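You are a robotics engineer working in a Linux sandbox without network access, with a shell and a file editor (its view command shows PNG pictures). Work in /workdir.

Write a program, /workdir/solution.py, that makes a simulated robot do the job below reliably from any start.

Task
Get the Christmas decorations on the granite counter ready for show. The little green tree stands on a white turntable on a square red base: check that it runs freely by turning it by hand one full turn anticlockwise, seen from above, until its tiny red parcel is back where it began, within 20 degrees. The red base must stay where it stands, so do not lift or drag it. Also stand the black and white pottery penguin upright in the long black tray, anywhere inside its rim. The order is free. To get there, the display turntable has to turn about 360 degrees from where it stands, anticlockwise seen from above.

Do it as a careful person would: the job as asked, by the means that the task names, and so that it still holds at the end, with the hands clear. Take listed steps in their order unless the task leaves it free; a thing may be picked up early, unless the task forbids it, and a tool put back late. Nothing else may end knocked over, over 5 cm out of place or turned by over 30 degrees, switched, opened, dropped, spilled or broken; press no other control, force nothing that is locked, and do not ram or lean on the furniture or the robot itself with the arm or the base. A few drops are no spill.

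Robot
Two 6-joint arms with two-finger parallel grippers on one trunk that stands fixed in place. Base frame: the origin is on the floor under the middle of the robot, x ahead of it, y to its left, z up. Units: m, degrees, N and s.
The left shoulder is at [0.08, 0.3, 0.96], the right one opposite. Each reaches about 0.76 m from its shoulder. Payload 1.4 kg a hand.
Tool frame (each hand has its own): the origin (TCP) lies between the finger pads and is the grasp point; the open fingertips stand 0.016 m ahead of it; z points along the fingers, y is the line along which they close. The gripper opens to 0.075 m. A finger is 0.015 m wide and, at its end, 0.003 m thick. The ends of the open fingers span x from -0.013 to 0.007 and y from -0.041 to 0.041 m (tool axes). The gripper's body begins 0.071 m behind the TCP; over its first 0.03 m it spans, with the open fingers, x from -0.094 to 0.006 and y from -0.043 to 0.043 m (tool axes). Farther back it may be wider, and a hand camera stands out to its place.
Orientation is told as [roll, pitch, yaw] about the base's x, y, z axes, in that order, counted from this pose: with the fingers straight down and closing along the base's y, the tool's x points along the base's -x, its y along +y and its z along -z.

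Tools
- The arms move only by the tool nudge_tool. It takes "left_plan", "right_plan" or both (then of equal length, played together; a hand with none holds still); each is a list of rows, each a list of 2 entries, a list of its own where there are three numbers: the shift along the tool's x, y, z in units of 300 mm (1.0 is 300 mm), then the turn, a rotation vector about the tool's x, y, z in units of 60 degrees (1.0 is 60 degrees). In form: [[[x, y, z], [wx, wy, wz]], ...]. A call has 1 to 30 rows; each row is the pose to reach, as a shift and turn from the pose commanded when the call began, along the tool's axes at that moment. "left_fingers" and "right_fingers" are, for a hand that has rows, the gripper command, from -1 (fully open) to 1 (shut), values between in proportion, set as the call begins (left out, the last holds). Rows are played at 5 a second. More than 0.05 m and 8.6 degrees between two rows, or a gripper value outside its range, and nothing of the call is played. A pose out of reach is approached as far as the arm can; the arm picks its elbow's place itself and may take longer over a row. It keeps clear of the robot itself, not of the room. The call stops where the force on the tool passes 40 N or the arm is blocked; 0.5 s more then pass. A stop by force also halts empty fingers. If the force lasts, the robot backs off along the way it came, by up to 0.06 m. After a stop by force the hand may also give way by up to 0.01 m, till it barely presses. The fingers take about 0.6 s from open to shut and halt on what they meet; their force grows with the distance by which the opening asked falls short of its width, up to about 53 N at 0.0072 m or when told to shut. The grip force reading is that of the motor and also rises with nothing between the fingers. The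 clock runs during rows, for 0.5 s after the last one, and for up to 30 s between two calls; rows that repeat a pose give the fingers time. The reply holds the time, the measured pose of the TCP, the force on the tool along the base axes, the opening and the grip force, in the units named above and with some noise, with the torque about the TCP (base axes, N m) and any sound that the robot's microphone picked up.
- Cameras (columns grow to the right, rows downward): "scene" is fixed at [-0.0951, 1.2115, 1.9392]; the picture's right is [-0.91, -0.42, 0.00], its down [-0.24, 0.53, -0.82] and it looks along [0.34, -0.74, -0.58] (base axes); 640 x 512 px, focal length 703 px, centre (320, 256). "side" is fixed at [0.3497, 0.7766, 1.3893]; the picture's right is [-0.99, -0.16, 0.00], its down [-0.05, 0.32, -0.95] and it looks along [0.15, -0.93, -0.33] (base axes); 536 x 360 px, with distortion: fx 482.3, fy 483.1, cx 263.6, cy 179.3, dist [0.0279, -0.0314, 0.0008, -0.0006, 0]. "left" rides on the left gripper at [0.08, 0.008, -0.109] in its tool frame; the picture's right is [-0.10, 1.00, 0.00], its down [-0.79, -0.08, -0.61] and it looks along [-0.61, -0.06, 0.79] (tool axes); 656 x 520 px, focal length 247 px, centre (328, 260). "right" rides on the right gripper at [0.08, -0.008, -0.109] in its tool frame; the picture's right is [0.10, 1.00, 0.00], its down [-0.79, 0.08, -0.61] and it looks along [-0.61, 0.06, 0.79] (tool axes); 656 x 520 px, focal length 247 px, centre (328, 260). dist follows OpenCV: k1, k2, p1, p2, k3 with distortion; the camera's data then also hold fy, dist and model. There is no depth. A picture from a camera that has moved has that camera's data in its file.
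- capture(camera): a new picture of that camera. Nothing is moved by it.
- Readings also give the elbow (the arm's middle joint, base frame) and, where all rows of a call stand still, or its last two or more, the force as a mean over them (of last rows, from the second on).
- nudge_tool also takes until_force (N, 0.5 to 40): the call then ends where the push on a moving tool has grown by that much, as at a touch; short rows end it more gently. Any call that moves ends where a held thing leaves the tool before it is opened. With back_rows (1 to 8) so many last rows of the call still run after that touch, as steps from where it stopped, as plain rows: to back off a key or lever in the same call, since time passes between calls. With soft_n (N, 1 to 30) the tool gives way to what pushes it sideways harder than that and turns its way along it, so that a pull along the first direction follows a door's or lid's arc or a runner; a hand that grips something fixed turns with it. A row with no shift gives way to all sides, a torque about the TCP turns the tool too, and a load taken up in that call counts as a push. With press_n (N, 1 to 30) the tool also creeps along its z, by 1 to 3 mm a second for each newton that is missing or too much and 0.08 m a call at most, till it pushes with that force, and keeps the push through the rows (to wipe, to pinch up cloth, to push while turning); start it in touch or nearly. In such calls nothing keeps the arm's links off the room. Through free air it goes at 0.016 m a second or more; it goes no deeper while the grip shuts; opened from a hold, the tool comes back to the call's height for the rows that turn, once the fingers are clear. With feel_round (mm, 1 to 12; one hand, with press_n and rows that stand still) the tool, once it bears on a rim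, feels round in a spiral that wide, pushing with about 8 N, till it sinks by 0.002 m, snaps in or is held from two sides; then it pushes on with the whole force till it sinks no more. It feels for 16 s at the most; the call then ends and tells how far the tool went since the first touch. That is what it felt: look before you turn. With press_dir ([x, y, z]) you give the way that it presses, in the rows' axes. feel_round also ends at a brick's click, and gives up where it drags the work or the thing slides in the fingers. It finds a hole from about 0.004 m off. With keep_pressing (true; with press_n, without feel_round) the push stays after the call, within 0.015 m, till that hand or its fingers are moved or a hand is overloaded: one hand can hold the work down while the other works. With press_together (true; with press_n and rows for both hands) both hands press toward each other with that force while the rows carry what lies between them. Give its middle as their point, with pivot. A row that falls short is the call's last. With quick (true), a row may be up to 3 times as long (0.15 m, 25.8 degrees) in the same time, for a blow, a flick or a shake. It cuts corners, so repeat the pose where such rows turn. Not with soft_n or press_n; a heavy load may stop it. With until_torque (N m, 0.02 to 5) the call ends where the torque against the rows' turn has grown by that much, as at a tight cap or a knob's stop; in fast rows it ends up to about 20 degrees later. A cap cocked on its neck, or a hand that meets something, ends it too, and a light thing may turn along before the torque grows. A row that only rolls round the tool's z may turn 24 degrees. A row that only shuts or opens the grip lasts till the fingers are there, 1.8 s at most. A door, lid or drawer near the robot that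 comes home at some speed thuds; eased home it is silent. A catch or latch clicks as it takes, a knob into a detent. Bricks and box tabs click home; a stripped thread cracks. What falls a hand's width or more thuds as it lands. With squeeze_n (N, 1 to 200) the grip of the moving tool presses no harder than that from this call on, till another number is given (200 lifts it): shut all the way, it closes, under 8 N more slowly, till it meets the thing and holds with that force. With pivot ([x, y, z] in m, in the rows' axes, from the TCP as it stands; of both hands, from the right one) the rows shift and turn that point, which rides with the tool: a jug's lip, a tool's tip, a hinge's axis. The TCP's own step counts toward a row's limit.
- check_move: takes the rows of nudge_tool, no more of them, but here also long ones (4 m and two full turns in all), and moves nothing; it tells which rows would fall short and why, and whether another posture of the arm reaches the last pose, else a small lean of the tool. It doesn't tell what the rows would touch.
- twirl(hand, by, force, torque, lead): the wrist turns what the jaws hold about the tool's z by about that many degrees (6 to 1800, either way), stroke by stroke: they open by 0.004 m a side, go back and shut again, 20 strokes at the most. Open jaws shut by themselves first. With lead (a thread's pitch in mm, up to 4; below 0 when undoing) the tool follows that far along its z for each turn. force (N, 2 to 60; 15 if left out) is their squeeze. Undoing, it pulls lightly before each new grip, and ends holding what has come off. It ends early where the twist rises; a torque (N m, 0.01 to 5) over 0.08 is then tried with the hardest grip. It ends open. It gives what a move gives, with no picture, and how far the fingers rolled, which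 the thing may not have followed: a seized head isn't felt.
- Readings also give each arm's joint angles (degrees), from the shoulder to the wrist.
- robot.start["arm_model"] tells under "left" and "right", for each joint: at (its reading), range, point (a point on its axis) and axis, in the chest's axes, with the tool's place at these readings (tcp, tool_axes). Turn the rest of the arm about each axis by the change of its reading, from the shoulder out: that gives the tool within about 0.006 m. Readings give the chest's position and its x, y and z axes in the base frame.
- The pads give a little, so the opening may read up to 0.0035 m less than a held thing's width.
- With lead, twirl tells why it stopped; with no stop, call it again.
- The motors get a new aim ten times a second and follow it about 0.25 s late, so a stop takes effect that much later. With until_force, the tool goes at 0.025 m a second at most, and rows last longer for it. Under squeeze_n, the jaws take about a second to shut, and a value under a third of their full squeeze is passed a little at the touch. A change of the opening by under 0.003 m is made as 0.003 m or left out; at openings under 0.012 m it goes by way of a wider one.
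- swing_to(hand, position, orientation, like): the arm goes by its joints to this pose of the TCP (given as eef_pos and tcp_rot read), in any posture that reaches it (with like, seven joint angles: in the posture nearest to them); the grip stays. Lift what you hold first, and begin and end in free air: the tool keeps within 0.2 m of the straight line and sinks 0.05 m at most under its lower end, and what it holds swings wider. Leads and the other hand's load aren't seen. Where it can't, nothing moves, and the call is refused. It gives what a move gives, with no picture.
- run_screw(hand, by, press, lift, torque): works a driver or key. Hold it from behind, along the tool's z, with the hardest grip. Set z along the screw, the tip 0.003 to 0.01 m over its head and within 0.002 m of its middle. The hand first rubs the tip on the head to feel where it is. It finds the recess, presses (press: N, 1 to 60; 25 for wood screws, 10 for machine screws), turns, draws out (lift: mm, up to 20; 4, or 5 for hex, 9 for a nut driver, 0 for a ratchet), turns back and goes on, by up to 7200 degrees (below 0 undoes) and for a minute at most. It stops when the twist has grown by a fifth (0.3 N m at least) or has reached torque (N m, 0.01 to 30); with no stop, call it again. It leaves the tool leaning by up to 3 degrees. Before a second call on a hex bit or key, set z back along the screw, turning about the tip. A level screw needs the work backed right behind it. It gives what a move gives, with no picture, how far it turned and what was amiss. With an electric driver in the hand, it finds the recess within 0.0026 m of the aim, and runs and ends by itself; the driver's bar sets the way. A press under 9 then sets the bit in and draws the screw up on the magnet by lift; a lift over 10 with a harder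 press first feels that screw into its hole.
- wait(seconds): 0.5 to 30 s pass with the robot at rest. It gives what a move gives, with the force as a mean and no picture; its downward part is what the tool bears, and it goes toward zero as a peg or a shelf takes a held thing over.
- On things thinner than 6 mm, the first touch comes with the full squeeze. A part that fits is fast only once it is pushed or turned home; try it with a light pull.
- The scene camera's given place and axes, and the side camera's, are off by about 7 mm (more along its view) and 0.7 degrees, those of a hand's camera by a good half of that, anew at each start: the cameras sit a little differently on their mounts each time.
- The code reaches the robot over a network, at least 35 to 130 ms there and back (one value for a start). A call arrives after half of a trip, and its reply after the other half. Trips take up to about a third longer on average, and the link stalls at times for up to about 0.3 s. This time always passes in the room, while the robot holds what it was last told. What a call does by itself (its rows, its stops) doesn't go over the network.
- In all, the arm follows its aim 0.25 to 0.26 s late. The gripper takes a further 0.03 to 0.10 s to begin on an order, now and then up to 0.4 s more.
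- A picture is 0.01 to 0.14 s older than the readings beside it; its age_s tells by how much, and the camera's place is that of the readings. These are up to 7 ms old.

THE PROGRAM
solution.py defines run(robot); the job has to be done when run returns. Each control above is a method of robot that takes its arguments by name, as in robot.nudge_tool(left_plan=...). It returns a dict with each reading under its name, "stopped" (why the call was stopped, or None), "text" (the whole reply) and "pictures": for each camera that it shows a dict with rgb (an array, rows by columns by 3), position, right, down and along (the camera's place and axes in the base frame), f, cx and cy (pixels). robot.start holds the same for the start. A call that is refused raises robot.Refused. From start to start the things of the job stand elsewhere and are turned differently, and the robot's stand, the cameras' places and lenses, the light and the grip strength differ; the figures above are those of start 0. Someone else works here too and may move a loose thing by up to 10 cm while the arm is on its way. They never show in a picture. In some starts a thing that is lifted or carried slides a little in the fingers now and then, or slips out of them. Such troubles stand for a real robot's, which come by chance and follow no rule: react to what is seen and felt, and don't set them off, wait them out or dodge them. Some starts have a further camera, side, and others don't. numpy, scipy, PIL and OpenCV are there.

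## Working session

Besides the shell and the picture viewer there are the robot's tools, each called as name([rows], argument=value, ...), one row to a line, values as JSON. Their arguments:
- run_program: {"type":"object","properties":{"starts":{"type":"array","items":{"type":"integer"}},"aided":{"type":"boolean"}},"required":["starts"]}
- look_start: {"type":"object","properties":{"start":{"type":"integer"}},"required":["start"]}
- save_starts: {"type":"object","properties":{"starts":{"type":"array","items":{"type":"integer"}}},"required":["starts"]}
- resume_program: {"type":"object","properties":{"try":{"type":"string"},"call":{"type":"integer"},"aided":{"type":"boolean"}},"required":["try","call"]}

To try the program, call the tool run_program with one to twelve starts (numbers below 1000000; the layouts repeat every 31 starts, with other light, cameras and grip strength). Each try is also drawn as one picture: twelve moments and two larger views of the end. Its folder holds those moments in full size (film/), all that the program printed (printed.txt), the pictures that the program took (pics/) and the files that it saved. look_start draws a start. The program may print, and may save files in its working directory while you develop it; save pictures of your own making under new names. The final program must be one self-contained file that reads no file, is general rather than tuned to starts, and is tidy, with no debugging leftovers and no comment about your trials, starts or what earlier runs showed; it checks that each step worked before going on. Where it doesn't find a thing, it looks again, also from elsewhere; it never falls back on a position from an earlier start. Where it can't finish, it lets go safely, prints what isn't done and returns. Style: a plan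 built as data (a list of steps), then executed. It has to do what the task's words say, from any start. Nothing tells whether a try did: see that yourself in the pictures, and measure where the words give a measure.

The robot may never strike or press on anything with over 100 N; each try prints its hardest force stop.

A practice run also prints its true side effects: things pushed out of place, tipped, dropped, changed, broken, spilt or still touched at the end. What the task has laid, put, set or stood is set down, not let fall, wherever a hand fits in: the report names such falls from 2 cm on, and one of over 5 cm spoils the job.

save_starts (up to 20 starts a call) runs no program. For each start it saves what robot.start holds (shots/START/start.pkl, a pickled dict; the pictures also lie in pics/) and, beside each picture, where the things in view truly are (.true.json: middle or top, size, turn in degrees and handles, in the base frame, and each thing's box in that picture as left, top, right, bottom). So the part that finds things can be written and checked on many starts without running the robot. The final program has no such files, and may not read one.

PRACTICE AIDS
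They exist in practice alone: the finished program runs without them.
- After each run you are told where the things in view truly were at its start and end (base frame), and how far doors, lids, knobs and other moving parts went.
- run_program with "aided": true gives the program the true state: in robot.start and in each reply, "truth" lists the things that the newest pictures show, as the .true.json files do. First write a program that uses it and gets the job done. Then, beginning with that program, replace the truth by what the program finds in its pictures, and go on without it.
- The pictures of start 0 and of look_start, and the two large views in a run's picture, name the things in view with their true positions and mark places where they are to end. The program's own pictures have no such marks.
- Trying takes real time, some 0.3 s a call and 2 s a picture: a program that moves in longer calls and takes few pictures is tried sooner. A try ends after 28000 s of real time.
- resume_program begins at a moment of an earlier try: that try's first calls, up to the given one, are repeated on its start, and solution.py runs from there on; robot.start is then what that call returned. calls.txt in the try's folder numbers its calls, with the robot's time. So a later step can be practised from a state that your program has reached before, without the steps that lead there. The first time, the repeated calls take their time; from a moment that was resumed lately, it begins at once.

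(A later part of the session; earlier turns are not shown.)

View /tmp/a.png

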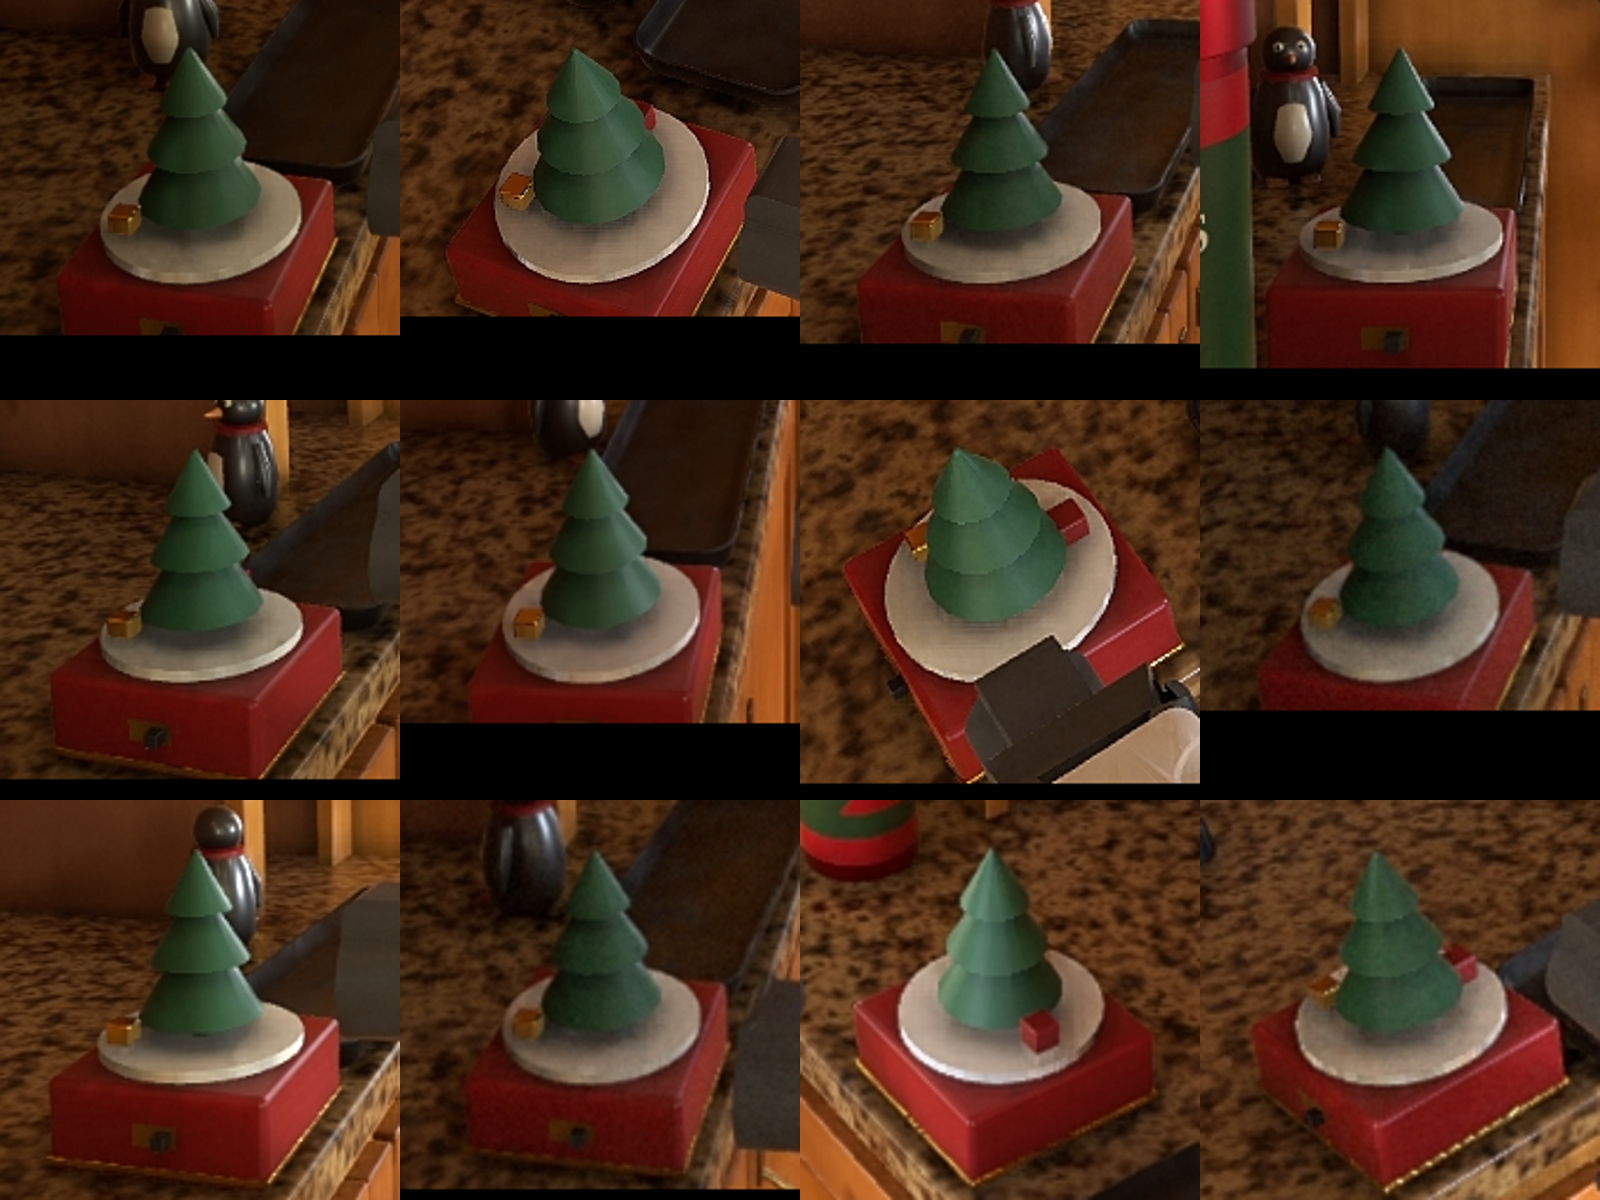

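View /tmp/b.png

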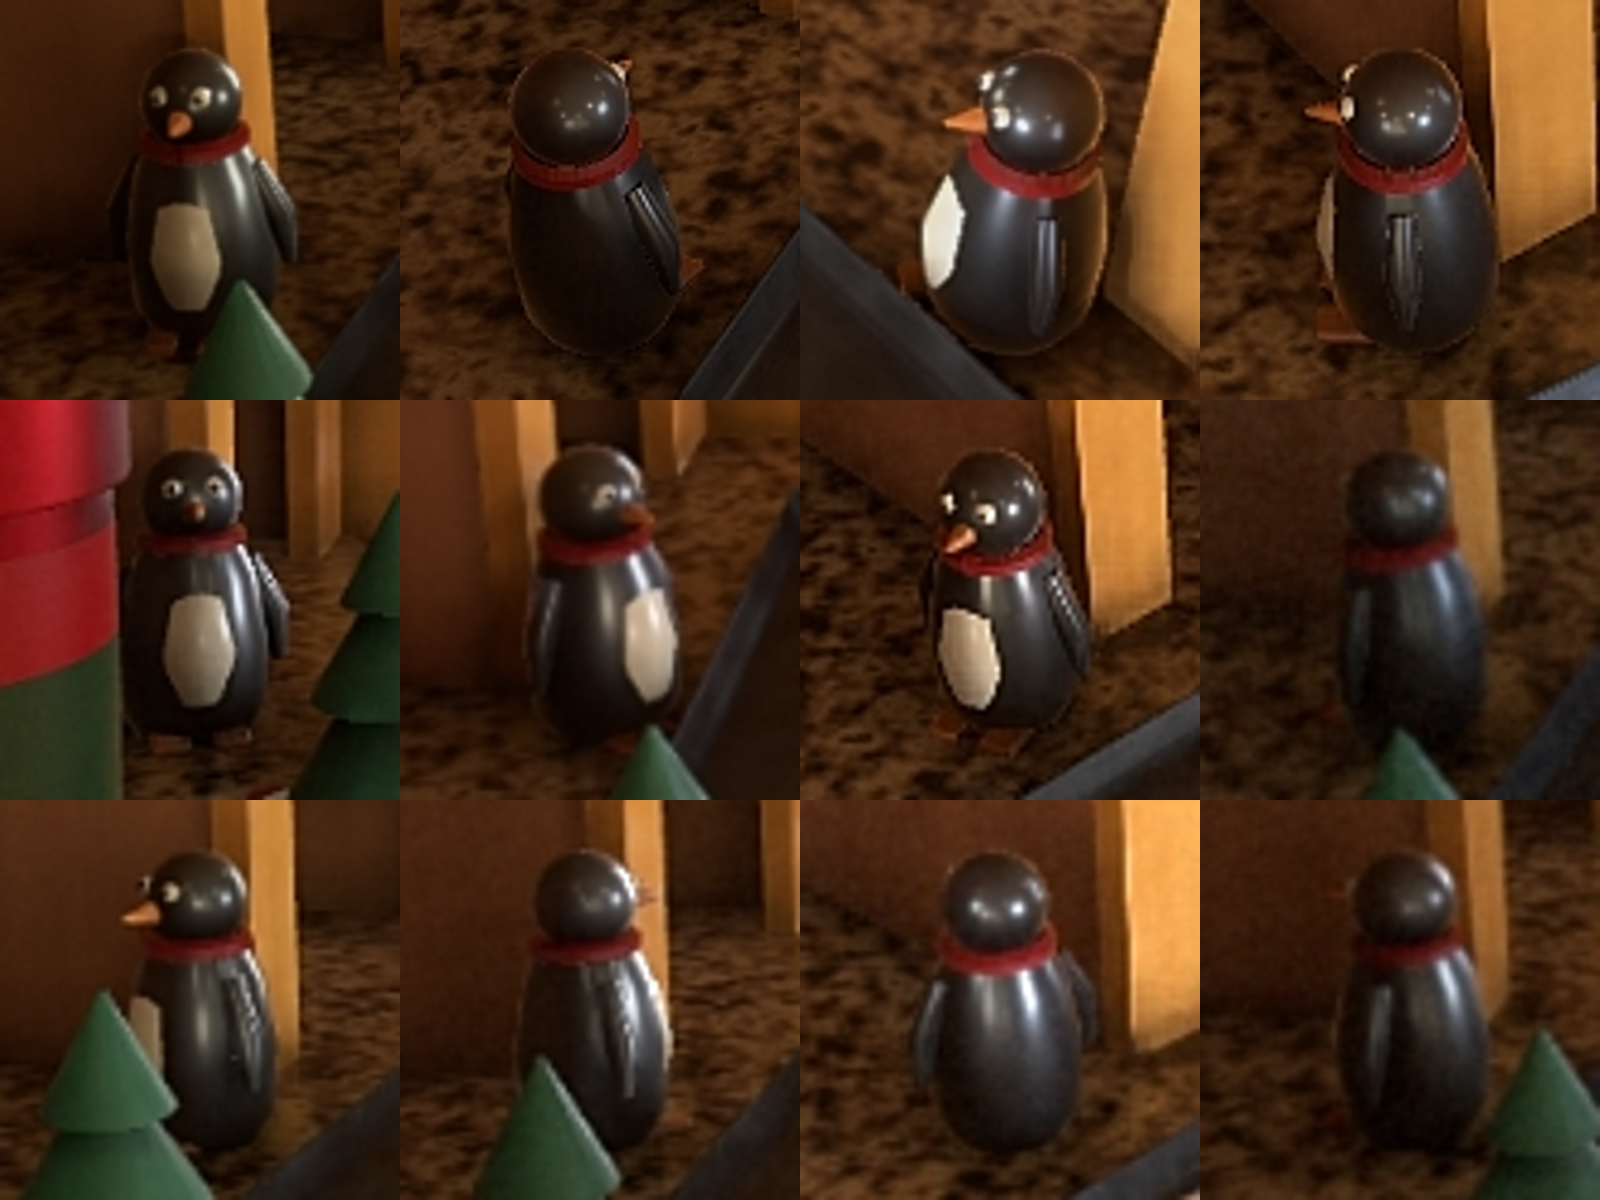

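save_starts(starts=[20,21,22,23,24,25,26,27,28,29,30,31,32,33,34,35,62,93,124,155])

```text
shots/20: start.pkl, pics/000_scene.true.json, pics/000_right.true.json, pics/000_left.true.json, pics/000_side.true.json
shots/21: start.pkl, pics/000_scene.true.json, pics/000_right.true.json, pics/000_left.true.json, pics/000_side.true.json
shots/22: start.pkl, pics/000_scene.true.json, pics/000_right.true.json, pics/000_left.true.json, pics/000_side.true.json
shots/23: start.pkl, pics/000_scene.true.json, pics/000_right.true.json, pics/000_left.true.json, pics/000_side.true.json
shots/24: start.pkl, pics/000_scene.true.json, pics/000_right.true.json, pics/000_left.true.json, pics/000_side.true.json
shots/25: start.pkl, pics/000_scene.true.json, pics/000_right.true.json, pics/000_left.true.json, pics/000_side.true.json
shots/26: start.pkl, pics/000_scene.true.json, pics/000_right.true.json, pics/000_left.true.json, pics/000_side.true.json
shots/27: start.pkl, pics/000_scene.true.json, pics/000_right.true.json, pics/000_left.true.json, pics/000_side.true.json
shots/28: start.pkl, pics/000_scene.true.json, pics/000_right.true.json, pics/000_left.true.json, pics/000_side.true.json
shots/29: start.pkl, pics/000_scene.true.json, pics/000_right.true.json, pics/000_left.true.json, pics/000_side.true.json
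shots/30: start.pkl, pics/000_scene.true.json, pics/000_right.true.json, pics/000_left.true.json, pics/000_side.true.json
shots/31: start.pkl, pics/000_scene.true.json, pics/000_right.true.json, pics/000_left.true.json, pics/000_side.true.json
shots/32: start.pkl, pics/000_scene.true.json, pics/000_right.true.json, pics/000_left.true.json, pics/000_side.true.json
shots/33: start.pkl, pics/000_scene.true.json, pics/000_right.true.json, pics/000_left.true.json, pics/000_side.true.json
shots/34: start.pkl, pics/000_scene.true.json, pics/000_right.true.json, pics/000_left.true.json, pics/000_side.true.json
shots/35: start.pkl, pics/000_scene.true.json, pics/000_right.true.json, pics/000_left.true.json, pics/000_side.true.json
shots/62: start.pkl, pics/000_scene.true.json, pics/000_right.true.json, pics/000_left.true.json, pics/000_side.true.json
shots/93: start.pkl, pics/000_scene.true.json, pics/000_right.true.json, pics/000_left.true.json, pics/000_side.true.json
shots/124: start.pkl, pics/000_scene.true.json, pics/000_right.true.json, pics/000_left.true.json, pics/000_side.true.json
shots/155: start.pkl, pics/000_scene.true.json, pics/000_right.true.json, pics/000_left.true.json, pics/000_side.true.json
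```

```bash
cd /workdir; cat > summ.py <<'E'
import json,glob,pickle,sys,os
import numpy as np
for s in sorted(int(x) for x in os.listdir('shots')):
    T={}
    for f in glob.glob(f'shots/{s}/pics/*.true.json'):
        for t in json.load(open(f))['things']: T[t['name']]=t
    d=pickle.load(open(f'shots/{s}/start.pkl','rb'))
    def g(n):
        t=T.get(n)
        if not t: return None
        return (*t['centre'],t.get('yaw'))
    tin=g('tall cookie tin')
    dy=T.get('near cupboard left door',{}).get('pivot',[0,np.nan])
    print(s,len(d['pictures']),'D',g('turning tree display'),'P',g('pottery penguin'),'T',g('long black tray'),'tin',tin and tin[:2],'door',dy[:2],d['chest position'][2],d['left_eef_pos'][0])
E
python3 summ.py
```

```text
0 4 D (0.55, 0.168, 0.959, -90.0) P (0.682, -0.059, 0.994, 82.0) T (0.546, -0.133, 0.945, 88.0) tin (0.6, 0.413) door [0.482, 0.605] 0.9601 0.3064
1 4 D (0.55, 0.27, 0.959, -90.0) P (0.648, -0.027, 0.994, -120.0) T (0.55, -0.045, 0.945, -90.0) tin (0.6, 0.515) door [0.482, 0.705] 0.9601 0.3065
2 4 D (0.55, 0.203, 0.959, -90.0) P (0.675, -0.042, 0.994, -90.0) T (0.55, -0.112, 0.945, -90.0) tin (0.6, 0.448) door [0.482, 0.655] 0.96 0.3083
3 4 D (0.55, 0.302, 0.959, -90.0) P (0.669, 0.001, 0.994, -107.0) T (0.55, -0.013, 0.945, -90.0) tin (0.6, 0.547) door [0.482, 0.655] 0.9598 0.3058
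4 4 D (0.55, 0.286, 0.959, -90.0) P (0.675, 0.027, 0.994, 74.0) T (0.55, -0.029, 0.945, -90.0) tin (0.6, 0.53) door [0.482, 0.705] 0.9601 0.3063
5 4 D (0.55, 0.258, 0.959, -90.0) P (0.683, -0.006, 0.994, -171.0) T (0.55, -0.057, 0.945, -90.0) tin (0.6, 0.503) door [0.482, 0.705] 0.9597 0.3054
6 4 D (0.55, 0.268, 0.959, -90.0) P (0.678, 0.005, 0.994, -160.0) T (0.55, -0.047, 0.945, -90.0) tin (0.6, 0.512) door [0, nan] 0.96 0.3028
7 4 D (0.6, 0.08, 0.959, -90.0) P (0.727, -0.164, 0.994, -98.0) T (0.6, -0.235, 0.945, -90.0) tin (0.65, 0.325) door [0.532, 0.555] 0.9599 0.3974
8 4 D (0.55, 0.241, 0.959, -90.0) P (0.686, -0.092, 0.994, 51.0) T (0.545, -0.044, 0.945, -92.0) tin (0.6, 0.486) door [0.482, 0.605] 0.9601 0.3063
9 4 D (0.55, 0.153, 0.959, -90.0) P (0.686, -0.08, 0.994, -147.0) T (0.55, -0.162, 0.945, -90.0) tin (0.6, 0.398) door [0.482, 0.505] 0.96 0.3068
10 4 D (0.55, 0.269, 0.959, -90.0) P (0.686, -0.007, 0.994, 142.0) T (0.545, -0.06, 0.945, -94.0) tin (0.6, 0.514) door [0.482, 0.705] 0.9598 0.3067
11 4 D (0.55, 0.07, 0.959, -90.0) P (0.673, -0.154, 0.994, -163.0) T (0.55, -0.245, 0.945, -90.0) tin (0.6, 0.315) door [0.482, 0.505] 0.96 0.3067
12 4 D (0.55, 0.091, 0.959, -90.0) P (0.685, -0.123, 0.994, -77.0) T (0.55, -0.224, 0.945, -90.0) tin (0.6, 0.336) door [0.482, 0.505] 0.9599 0.3061
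13 4 D (0.6, 0.29, 0.959, -90.0) P (0.721, 0.054, 0.994, -89.0) T (0.588, -0.1, 0.945, 89.0) tin (0.65, 0.535) door [0.532, 0.655] 0.9599 0.3968
14 4 D (0.55, 0.328, 0.959, -90.0) P (0.686, 0.021, 0.994, 72.0) T (0.541, 0.051, 0.945, 94.0) tin (0.6, 0.573) door [0, nan] 0.96 0.3026
15 4 D (0.55, 0.322, 0.959, -90.0) P (0.678, -0.039, 0.994, -47.0) T (0.55, 0.007, 0.945, -90.0) tin (0.6, 0.567) door [0.482, 0.655] 0.9601 0.3056
16 4 D (0.55, 0.272, 0.959, -90.0) P (0.668, 0.09, 0.994, -9.0) T (0.55, -0.043, 0.945, -90.0) tin (0.6, 0.517) door [0.482, 0.655] 0.96 0.306
17 4 D (0.55, 0.178, 0.959, -90.0) P (0.648, -0.118, 0.994, -120.0) T (0.55, -0.137, 0.945, -90.0) tin (0.6, 0.423) door [0.482, 0.655] 0.9602 0.3071
18 4 D (0.55, 0.277, 0.959, -90.0) P (0.68, -0.033, 0.994, 149.0) T (0.55, -0.038, 0.945, -90.0) tin (0.6, 0.522) door [0.482, 0.655] 0.9599 0.3022
19 4 D (0.55, 0.215, 0.959, -90.0) P (0.677, -0.034, 0.994, -122.0) T (0.55, -0.1, 0.945, -90.0) tin (0.6, 0.46) door [0.482, 0.605] 0.9601 0.3024
20 4 D (0.55, 0.105, 0.959, -90.0) P (0.689, -0.13, 0.994, 46.0) T (0.55, -0.21, 0.945, -90.0) tin (0.6, 0.35) door [0.482, 0.505] 0.9601 0.3074
21 4 D (0.6, 0.154, 0.959, -90.0) P (0.729, -0.127, 0.994, 21.0) T (0.6, -0.161, 0.945, -90.0) tin (0.65, 0.399) door [0.532, 0.555] 0.9599 0.3982
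22 4 D (0.55, 0.258, 0.959, -90.0) P (0.668, -0.05, 0.994, -100.0) T (0.55, -0.057, 0.945, -90.0) tin (0.6, 0.503) door [0.482, 0.655] 0.9601 0.3065
23 4 D (0.55, 0.123, 0.959, -90.0) P (0.688, -0.072, 0.994, 92.0) T (0.55, -0.192, 0.945, -90.0) tin (0.6, 0.368) door [0.482, 0.505] 0.96 0.306
24 4 D (0.58, 0.18, 0.959, -90.0) P (0.708, -0.114, 0.994, -166.0) T (0.58, -0.135, 0.945, -90.0) tin (0.63, 0.425) door [0.532, 0.705] 0.96 0.3969
25 4 D (0.6, 0.157, 0.959, -90.0) P (0.739, -0.152, 0.994, 169.0) T (0.6, -0.158, 0.945, -90.0) tin (0.65, 0.402) door [0.532, 0.555] 0.96 0.3974
26 4 D (0.6, 0.332, 0.959, -90.0) P (0.738, -0.011, 0.994, -157.0) T (0.59, 0.008, 0.945, -89.0) tin (0.65, 0.577) door [0.532, 0.705] 0.96 0.3932
27 4 D (0.55, 0.271, 0.959, -90.0) P (0.655, 0.019, 0.994, 91.0) T (0.55, -0.044, 0.945, -90.0) tin (0.6, 0.516) door [0.482, 0.705] 0.96 0.3062
28 4 D (0.55, 0.289, 0.959, -90.0) P (0.676, 0.068, 0.994, 120.0) T (0.55, -0.026, 0.945, -90.0) tin (0.6, 0.534) door [0.482, 0.705] 0.9599 0.3046
29 4 D (0.55, 0.237, 0.959, -90.0) P (0.648, -0.06, 0.994, -120.0) T (0.55, -0.078, 0.945, -90.0) tin (0.6, 0.482) door [0.482, 0.705] 0.9599 0.3052
30 4 D (0.55, 0.233, 0.959, -90.0) P (0.67, -0.129, 0.994, 80.0) T (0.55, -0.082, 0.945, -90.0) tin (0.6, 0.478) door [0.482, 0.705] 0.96 0.3064
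31 4 D (0.55, 0.168, 0.959, -90.0) P (0.682, -0.059, 0.994, 82.0) T (0.546, -0.133, 0.945, 88.0) tin (0.6, 0.413) door [0.482, 0.605] 0.9599 0.3057
32 4 D (0.55, 0.27, 0.959, -90.0) P (0.648, -0.027, 0.994, -120.0) T (0.55, -0.045, 0.945, -90.0) tin (0.6, 0.515) door [0.482, 0.705] 0.9601 0.3057
33 4 D (0.55, 0.203, 0.959, -90.0) P (0.675, -0.042, 0.994, -90.0) T (0.55, -0.112, 0.945, -90.0) tin (0.6, 0.448) door [0.482, 0.655] 0.96 0.3081
34 4 D (0.55, 0.302, 0.959, -90.0) P (0.669, 0.001, 0.994, -107.0) T (0.55, -0.013, 0.945, -90.0) tin (0.6, 0.547) door [0.482, 0.655] 0.96 0.3054
35 4 D (0.55, 0.286, 0.959, -90.0) P (0.675, 0.027, 0.994, 74.0) T (0.55, -0.029, 0.945, -90.0) tin (0.6, 0.53) door [0.482, 0.705] 0.9601 0.3065
62 4 D (0.55, 0.168, 0.959, -90.0) P (0.682, -0.059, 0.994, 82.0) T (0.546, -0.133, 0.945, 88.0) tin (0.6, 0.413) door [0.482, 0.605] 0.96 0.3064
93 4 D (0.55, 0.168, 0.959, -90.0) P (0.682, -0.059, 0.994, 82.0) T (0.546, -0.133, 0.945, 88.0) tin (0.6, 0.413) door [0.482, 0.605] 0.96 0.3054
124 4 D (0.55, 0.168, 0.959, -90.0) P (0.682, -0.059, 0.994, 82.0) T (0.546, -0.133, 0.945, 88.0) tin (0.6, 0.413) door [0.482, 0.605] 0.9602 0.3061
155 4 D (0.55, 0.168, 0.959, -90.0) P (0.682, -0.059, 0.994, 82.0) T (0.546, -0.133, 0.945, 88.0) tin (0.6, 0.413) door [0.482, 0.605] 0.9601 0.306
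```

```bash
cd /workdir; cat > geo.py <<'E'
import pickle, numpy as np, cv2, json, glob
def load(s): return pickle.load(open(f'shots/{s}/start.pkl','rb'))
def truth(s):
    T={}
    for f in glob.glob(f'shots/{s}/pics/*.true.json'):
        for t in json.load(open(f))['things']: T[t['name']]=t
    return T
def ray(p,u,v):
    d=np.array(p['along'])+np.array(p['right'])*(u-p['cx'])/p['f']+np.array(p['down'])*(v-p['cy'])/p.get('fy',p['f'])
    return np.array(p['position']),d/np.linalg.norm(d)
def onplane(p,u,v,val,ax=2):
    o,d=ray(p,u,v); return o+d*(val-o[ax])/d[ax]
def proj(p,X):
    X=np.asarray(X,float)-p['position']; z=X@np.array(p['along'])
    return np.stack([p['cx']+p['f']*(X@np.array(p['right']))/z,p['cy']+p.get('fy',p['f'])*(X@np.array(p['down']))/z],-1)
def grid(img,k=2,step=50):
    im=cv2.resize(img,None,fx=k,fy=k,interpolation=cv2.INTER_CUBIC)
    for x in range(0,img.shape[1],step):
        cv2.line(im,(x*k,0),(x*k,im.shape[0]),(0,255,255),1); cv2.putText(im,str(x),(x*k+2,12),0,0.4,(255,255,255))
    for y in range(0,img.shape[0],step):
        cv2.line(im,(0,y*k),(im.shape[1],y*k),(0,255,255),1); cv2.putText(im,str(y),(2,y*k+12),0,0.4,(255,255,255))
    return im
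E
python3 -c "
from geo import *
cv2.imwrite('/tmp/a.png',grid(load(4)['pictures']['scene']['rgb'])[...,::-1])
cv2.imwrite('/tmp/b.png',grid(load(1)['pictures']['scene']['rgb'])[...,::-1])
"
```

```text
(no output)
```

View /tmp/a.png

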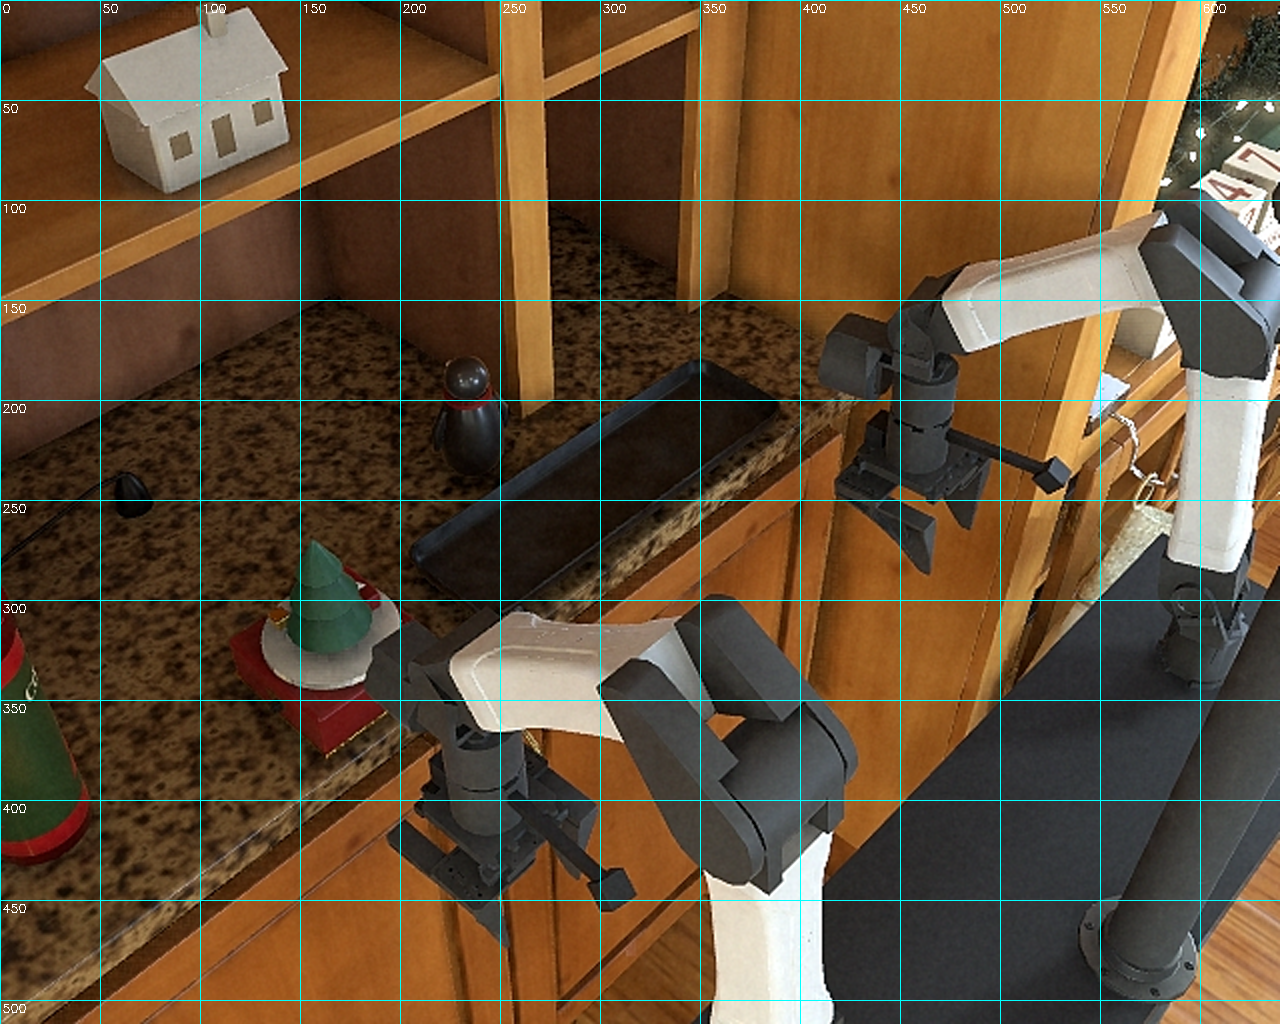

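View /tmp/b.png

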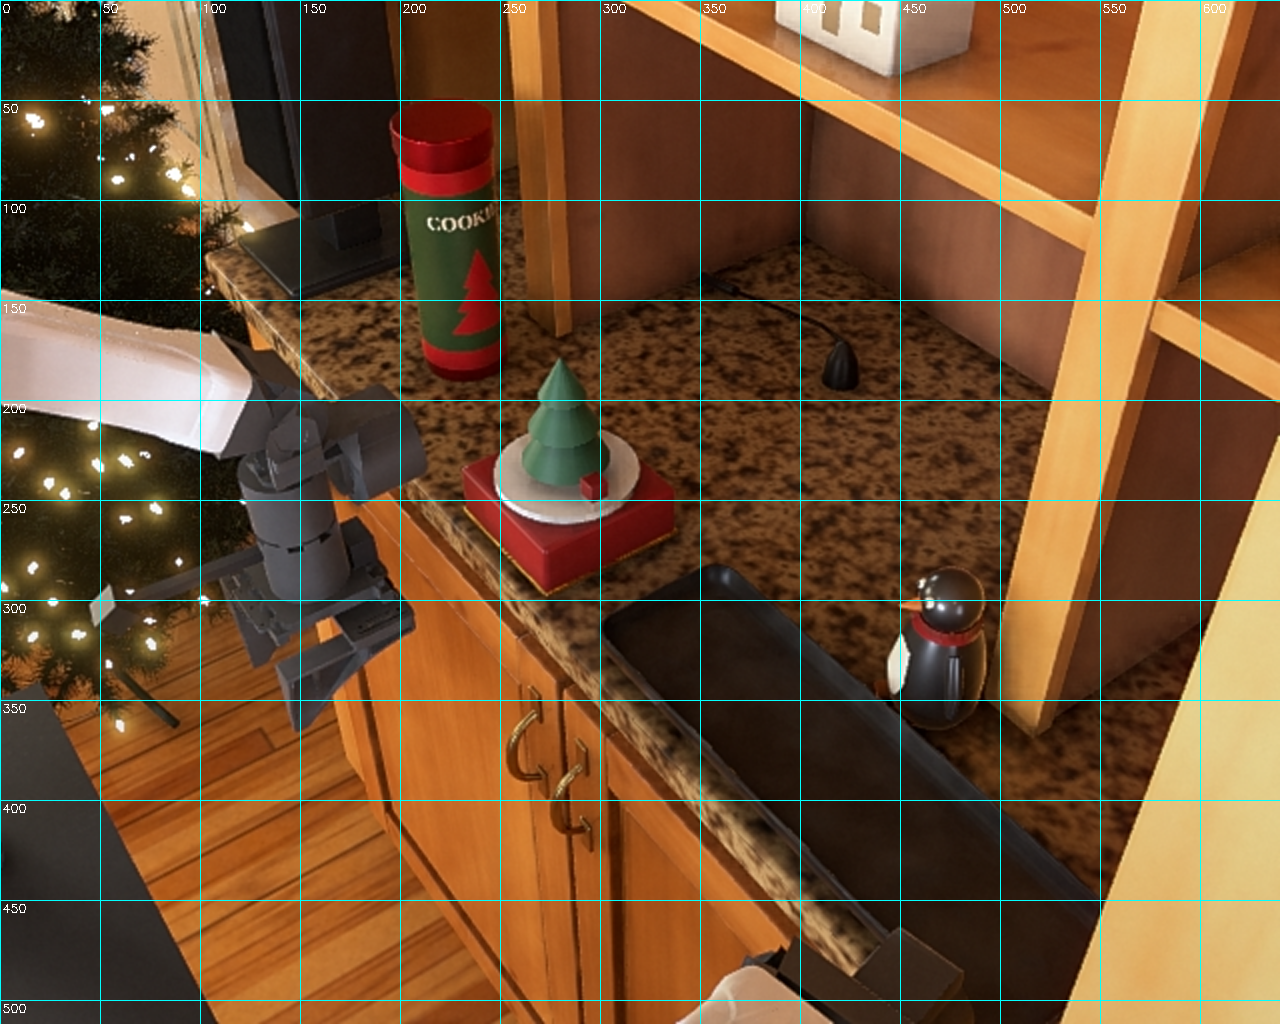

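```bash
cd /workdir; python3 -c "
from geo import *
np.set_printoptions(precision=3,suppress=True)
p=load(4)['pictures']['scene']; q=load(1)['pictures']['scene']
Z=0.934
for n,uv in dict(post_l=(262,208),post_r=(277,201),post2=(346,156),post2r=(364,146),edge_r=(423,199),back=(166,148),ir=(66,253),edge=(100,432)).items(): print(n,onplane(p,*uv,Z))
for n,uv in dict(post_r=(519,368),post_l=(498,354),post0=(279,168),post0r=(286,165),back=(402,121),ir=(420,191),edge=(104,128),spk=(145,147),spk2=(118,121)).items(): print(n,onplane(q,*uv,Z))
x=onplane(p,262,208,Z)[0]
print('shelf',onplane(p,249,49,x,0),onplane(p,249,37,x,0),onplane(p,0,163,x,0))
x=onplane(q,519,368,Z)[0]
print('shelf',onplane(q,543,124,x,0),onplane(q,546,108,x,0))
print('tip',onplane(q,280,179,0.55,0),onplane(q,280,179,0.27,1), onplane(p,157,270,0.55,0))
y=onplane(p,364,146,Z)[1]
print('wall front',onplane(p,575,0,y,1),onplane(p,548,130,y,1),onplane(p,500,290,y,1), onplane(p,600,5,y,1))
"

```

```text
post_l [ 0.696 -0.026  0.934]
post_r [ 0.69  -0.062  0.934]
post2 [ 0.691 -0.271  0.934]
post2r [ 0.687 -0.326  0.934]
edge_r [ 0.48  -0.269  0.934]
back [ 0.999 -0.02   0.934]
ir [0.867 0.314 0.934]
edge [0.497 0.489 0.934]
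post_r [ 0.702 -0.078  0.934]
post_l [ 0.697 -0.044  0.934]
post0 [0.7   0.52  0.934]
post0r [0.716 0.521 0.934]
back [1.002 0.521 0.934]
ir [0.867 0.311 0.934]
edge [0.488 0.849 0.934]
spk [0.526 0.733 0.934]
spk2 [0.523 0.859 0.934]
shelf [ 0.696 -0.024  1.279] [ 0.696 -0.026  1.3  ] [0.696 0.42  1.286]
shelf [ 0.702 -0.027  1.284] [ 0.702 -0.026  1.302]
tip [0.55  0.27  1.107] [0.55  0.27  1.107] [0.55  0.31  1.107]
wall front [ 0.298 -0.326  1.387] [ 0.286 -0.326  1.163] [ 0.296 -0.326  0.755] [ 0.259 -0.326  1.392]
```

```bash
cd /workdir; python3 -c "
from geo import *
for s in range(31):
    d=load(s);T=truth(s)
    print(s,T.get('near cupboard left door',{}).get('pivot'),d['left_eef_pos'],d['left_tcp_rot'],d['right_eef_pos'],d['right_tcp_rot'],d['right_joint angles'],np.round(d['pictures']['scene']['position'],2),np.round(d['pictures']['side']['position'],2))
"
python3 -c "
from PIL import Image
W=Image.new('RGB',(656*3,520*2))
for i,s in enumerate([4,13,24]):
    W.paste(Image.open(f'/workdir/shots/{s}/pics/000_right.png'),(i*656,0))
    W.paste(Image.open(f'/workdir/shots/{s}/pics/000_scene.png'),(i*656,520))
W.save('/tmp/a.png')"
```

```text
0 [0.482, 0.605, 0.15] [0.3064, 0.2984, 0.8854] [-0.3, -0.3, -0.5] [0.3065, -0.3005, 0.8847] [0.3, -0.3, 0.1] [-0.2, 7.9, 0.0, 118.4, 53.5, 89.7, -0.3] [-0.1   1.21  1.94] [0.35 0.78 1.39]
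1 [0.482, 0.705, 0.15] [0.3065, 0.2999, 0.8846] [0.4, -0.2, -0.5] [0.3003, -0.2442, 0.8845] [0.3, -0.3, -0.1] [11.0, 7.7, 0.0, 118.6, 53.3, 89.7, 11.1] [ 0.12 -0.43  1.67] [0.41 0.8  1.38]
2 [0.482, 0.655, 0.15] [0.3083, 0.2983, 0.8852] [-0.3, -0.7, -0.5] [0.3028, -0.3025, 0.8843] [-0.5, 0.6, 0.0] [-0.3, 8.0, 0.0, 118.5, 54.2, 90.5, -0.2] [-0.36  1.01  1.96] [-0.1   1.41  1.52]
3 [0.482, 0.655, 0.15] [0.3058, 0.3022, 0.8852] [0.3, -0.1, 0.1] [0.3063, -0.3017, 0.8843] [-0.3, -0.2, 0.2] [-0.1, 8.0, 0.0, 118.3, 53.5, 90.3, -0.3] [ 0.21 -0.17  1.86] [0.1  0.68 1.4 ]
4 [0.482, 0.705, 0.15] [0.3063, 0.2983, 0.8844] [-0.4, -0.2, -0.5] [0.3018, -0.2436, 0.8854] [0.5, -0.7, -0.1] [11.0, 7.5, 0.0, 118.5, 53.2, 89.6, 11.1] [-0.13  0.67  1.84] [0.31 0.77 1.4 ]
5 [0.482, 0.705, 0.15] [0.3054, 0.3022, 0.8849] [0.4, 0.0, 0.6] [0.2993, -0.244, 0.8844] [0.4, -0.1, 0.1] [11.0, 7.7, 0.0, 118.7, 53.5, 89.6, 10.9] [0.31 0.79 1.38] [-0.39  1.21  1.64]
6 None [0.3028, 0.2974, 0.8911] [-0.5, 0.7, -0.5] [0.2965, -0.2449, 0.8845] [0.2, 0.6, 0.0] [10.9, 7.7, 0.0, 118.8, 54.1, 89.7, 10.9] [0.02 0.48 1.6 ] [0.46 0.85 1.22]
7 [0.532, 0.555, 0.15] [0.3974, 0.2995, 0.8852] [0.3, -0.2, -0.5] [0.3975, -0.3008, 0.8845] [0.4, -0.1, 0.1] [-0.2, 26.8, 0.0, 93.2, 59.9, 89.6, -0.3] [0.11 0.54 1.54] [-1.5  -1.57  2.08]
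8 [0.482, 0.605, 0.15] [0.3063, 0.3019, 0.8856] [0.3, -0.3, -0.2] [0.3066, -0.3, 0.8845] [0.4, -0.3, 0.1] [-0.2, 7.9, 0.0, 118.4, 53.5, 89.6, -0.3] [-0.58  1.38  2.24] [0.28 0.81 1.22]
9 [0.482, 0.505, 0.15] [0.3068, 0.2984, 0.885] [-0.3, -0.4, -0.4] [0.306, -0.3008, 0.8845] [-0.3, -0.1, 0.4] [0.1, 7.9, 0.0, 118.3, 53.6, 90.3, -0.3] [0.1  0.49 1.65] [-0.07  1.39  1.63]
10 [0.482, 0.705, 0.15] [0.3067, 0.2994, 0.8847] [0.3, -0.3, -0.6] [0.2991, -0.2441, 0.884] [0.4, -0.1, 0.0] [11.0, 7.6, 0.0, 118.7, 53.4, 89.6, 11.0] [0.06 0.37 1.7 ] [0.06 1.08 1.37]
11 [0.482, 0.505, 0.15] [0.3067, 0.3026, 0.8854] [0.4, -0.2, 0.0] [0.306, -0.3001, 0.8844] [0.4, -0.1, 0.0] [-0.3, 7.9, 0.0, 118.3, 53.6, 89.6, -0.2] [ 0.12 -0.42  1.82] [-0.    0.99  1.54]
12 [0.482, 0.505, 0.15] [0.3061, 0.2976, 0.8844] [-0.4, -0.2, -0.5] [0.3057, -0.2984, 0.8843] [0.3, -0.1, 0.5] [0.2, 7.9, 0.0, 118.4, 53.6, 89.7, -0.2] [-0.02  0.91  2.31] [0.25 0.77 1.3 ]
13 [0.532, 0.655, 0.15] [0.3968, 0.3008, 0.8847] [-0.4, 0.1, 0.0] [0.3938, -0.2994, 0.8846] [0.4, 0.7, 0.2] [-0.1, 26.8, 0.0, 93.5, 60.5, 89.6, -0.3] [-0.32  1.06  1.87] [0.15 0.65 1.41]
14 None [0.3026, 0.2988, 0.8917] [0.0, 0.7, -0.5] [0.3019, -0.2434, 0.8853] [0.6, -0.7, 0.0] [10.9, 7.5, 0.0, 118.6, 53.1, 89.5, 11.0] [-0.23  0.78  1.67] [-0.02  1.43  1.66]
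15 [0.482, 0.655, 0.15] [0.3056, 0.2979, 0.8845] [-0.4, 0.0, -0.5] [0.3082, -0.3001, 0.8846] [0.4, -0.6, 0.2] [-0.2, 7.9, 0.0, 118.3, 53.2, 89.6, -0.4] [-0.13  0.71  1.83] [0.33 0.83 1.28]
16 [0.482, 0.655, 0.15] [0.306, 0.3001, 0.8853] [0.3, -0.1, -0.6] [0.3065, -0.2995, 0.8845] [0.4, -0.3, 0.1] [-0.1, 7.9, 0.0, 118.4, 53.5, 89.6, -0.2] [0.25 0.65 1.58] [-0.23  1.28  1.71]
17 [0.482, 0.655, 0.15] [0.3071, 0.3022, 0.8847] [0.5, -0.4, -0.1] [0.3055, -0.3002, 0.8844] [0.4, 0.0, 0.0] [-0.3, 7.9, 0.0, 118.4, 53.7, 89.6, -0.3] [0.09 0.53 1.61] [0.36 1.11 1.51]
18 [0.482, 0.655, 0.15] [0.3022, 0.3, 0.8889] [-0.3, 0.9, -0.1] [0.3069, -0.3007, 0.8846] [-0.6, -0.3, 0.5] [0.2, 7.9, 0.0, 118.4, 53.4, 90.6, -0.3] [-0.19  0.75  1.72] [0.26 0.8  1.26]
19 [0.482, 0.605, 0.15] [0.3024, 0.3006, 0.8903] [-0.4, 0.7, 0.1] [0.3069, -0.3006, 0.8846] [0.1, -0.4, 0.0] [-0.2, 7.9, 0.0, 118.3, 53.4, 89.9, -0.3] [0.02 0.7  1.94] [-0.08  1.39  1.63]
20 [0.482, 0.505, 0.15] [0.3074, 0.2989, 0.8856] [-0.4, -0.5, -0.3] [0.3069, -0.2986, 0.8849] [0.3, -0.5, 0.5] [0.2, 7.9, 0.0, 118.3, 53.4, 89.7, -0.3] [ 0.1  -0.6   1.66] [0.45 0.8  1.37]
21 [0.532, 0.555, 0.15] [0.3982, 0.301, 0.8856] [-0.4, -0.3, 0.0] [0.398, -0.2971, 0.8844] [0.4, -0.3, 0.7] [0.4, 26.8, 0.0, 93.3, 59.7, 89.6, -0.3] [ 0.1  -0.49  1.63] [0.49 0.81 1.25]
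22 [0.482, 0.655, 0.15] [0.3065, 0.3, 0.8847] [0.4, -0.2, -0.6] [0.3083, -0.3001, 0.8849] [0.3, -0.7, 0.0] [-0.2, 7.9, 0.0, 118.2, 53.2, 89.7, -0.2] [-0.23  0.77  2.28] [0.31 0.81 1.26]
23 [0.482, 0.505, 0.15] [0.306, 0.2998, 0.885] [0.4, -0.1, -0.6] [0.3057, -0.3003, 0.8847] [0.3, -0.1, 0.1] [-0.2, 7.9, 0.0, 118.3, 53.6, 89.7, -0.3] [ 0.11 -0.62  1.63] [0.35 0.79 1.35]
24 [0.532, 0.705, 0.15] [0.3969, 0.3026, 0.8856] [0.2, 0.1, 0.0] [0.3883, -0.2216, 0.8853] [0.5, -0.2, 0.1] [11.7, 26.3, 0.0, 93.8, 59.6, 89.6, 11.7] [-0.13  1.16  1.92] [-0.06  1.84  1.84]
25 [0.532, 0.555, 0.15] [0.3974, 0.3009, 0.8855] [-0.4, -0.1, 0.0] [0.3969, -0.2978, 0.8843] [0.3, 0.0, 0.5] [0.3, 26.8, 0.0, 93.3, 59.9, 89.7, -0.2] [ 0.12 -0.46  1.67] [0.37 0.8  1.24]
26 [0.532, 0.705, 0.15] [0.3932, 0.3006, 0.8882] [-0.4, 1.0, 0.0] [0.3884, -0.2219, 0.8848] [0.4, -0.2, 0.1] [11.7, 26.4, 0.0, 93.7, 59.5, 89.6, 11.6] [-0.07  0.68  1.85] [0.15 1.09 1.45]
27 [0.482, 0.705, 0.15] [0.3062, 0.3009, 0.8842] [-0.1, -0.3, -0.1] [0.2994, -0.2437, 0.8842] [0.5, -0.1, -0.1] [10.9, 7.7, 0.0, 118.7, 53.4, 89.6, 11.0] [-0.11  0.71  1.83] [0.21 0.77 1.32]
28 [0.482, 0.705, 0.15] [0.3046, 0.3, 0.8875] [-0.4, 0.1, 0.0] [0.3008, -0.2444, 0.8745] [0.4, -0.5, -0.1] [10.9, 8.5, 0.0, 120.1, 50.9, 89.7, 11.0] [-0.08  0.4   1.55] [0.02 1.04 1.46]
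29 [0.482, 0.705, 0.15] [0.3052, 0.2997, 0.8841] [0.4, 0.0, -0.5] [0.2964, -0.2458, 0.8841] [-0.1, 0.6, 0.0] [10.9, 7.7, 0.0, 118.8, 54.1, 90.0, 11.0] [-0.08  0.81  1.76] [0.38 0.81 1.32]
30 [0.482, 0.705, 0.15] [0.3064, 0.2979, 0.8848] [-0.4, -0.3, -0.5] [0.2992, -0.2462, 0.884] [-0.4, -0.1, 0.0] [11.0, 7.7, 0.0, 118.7, 53.5, 90.4, 11.0] [-0.01  1.03  2.19] [0.46 0.84 1.24]
```

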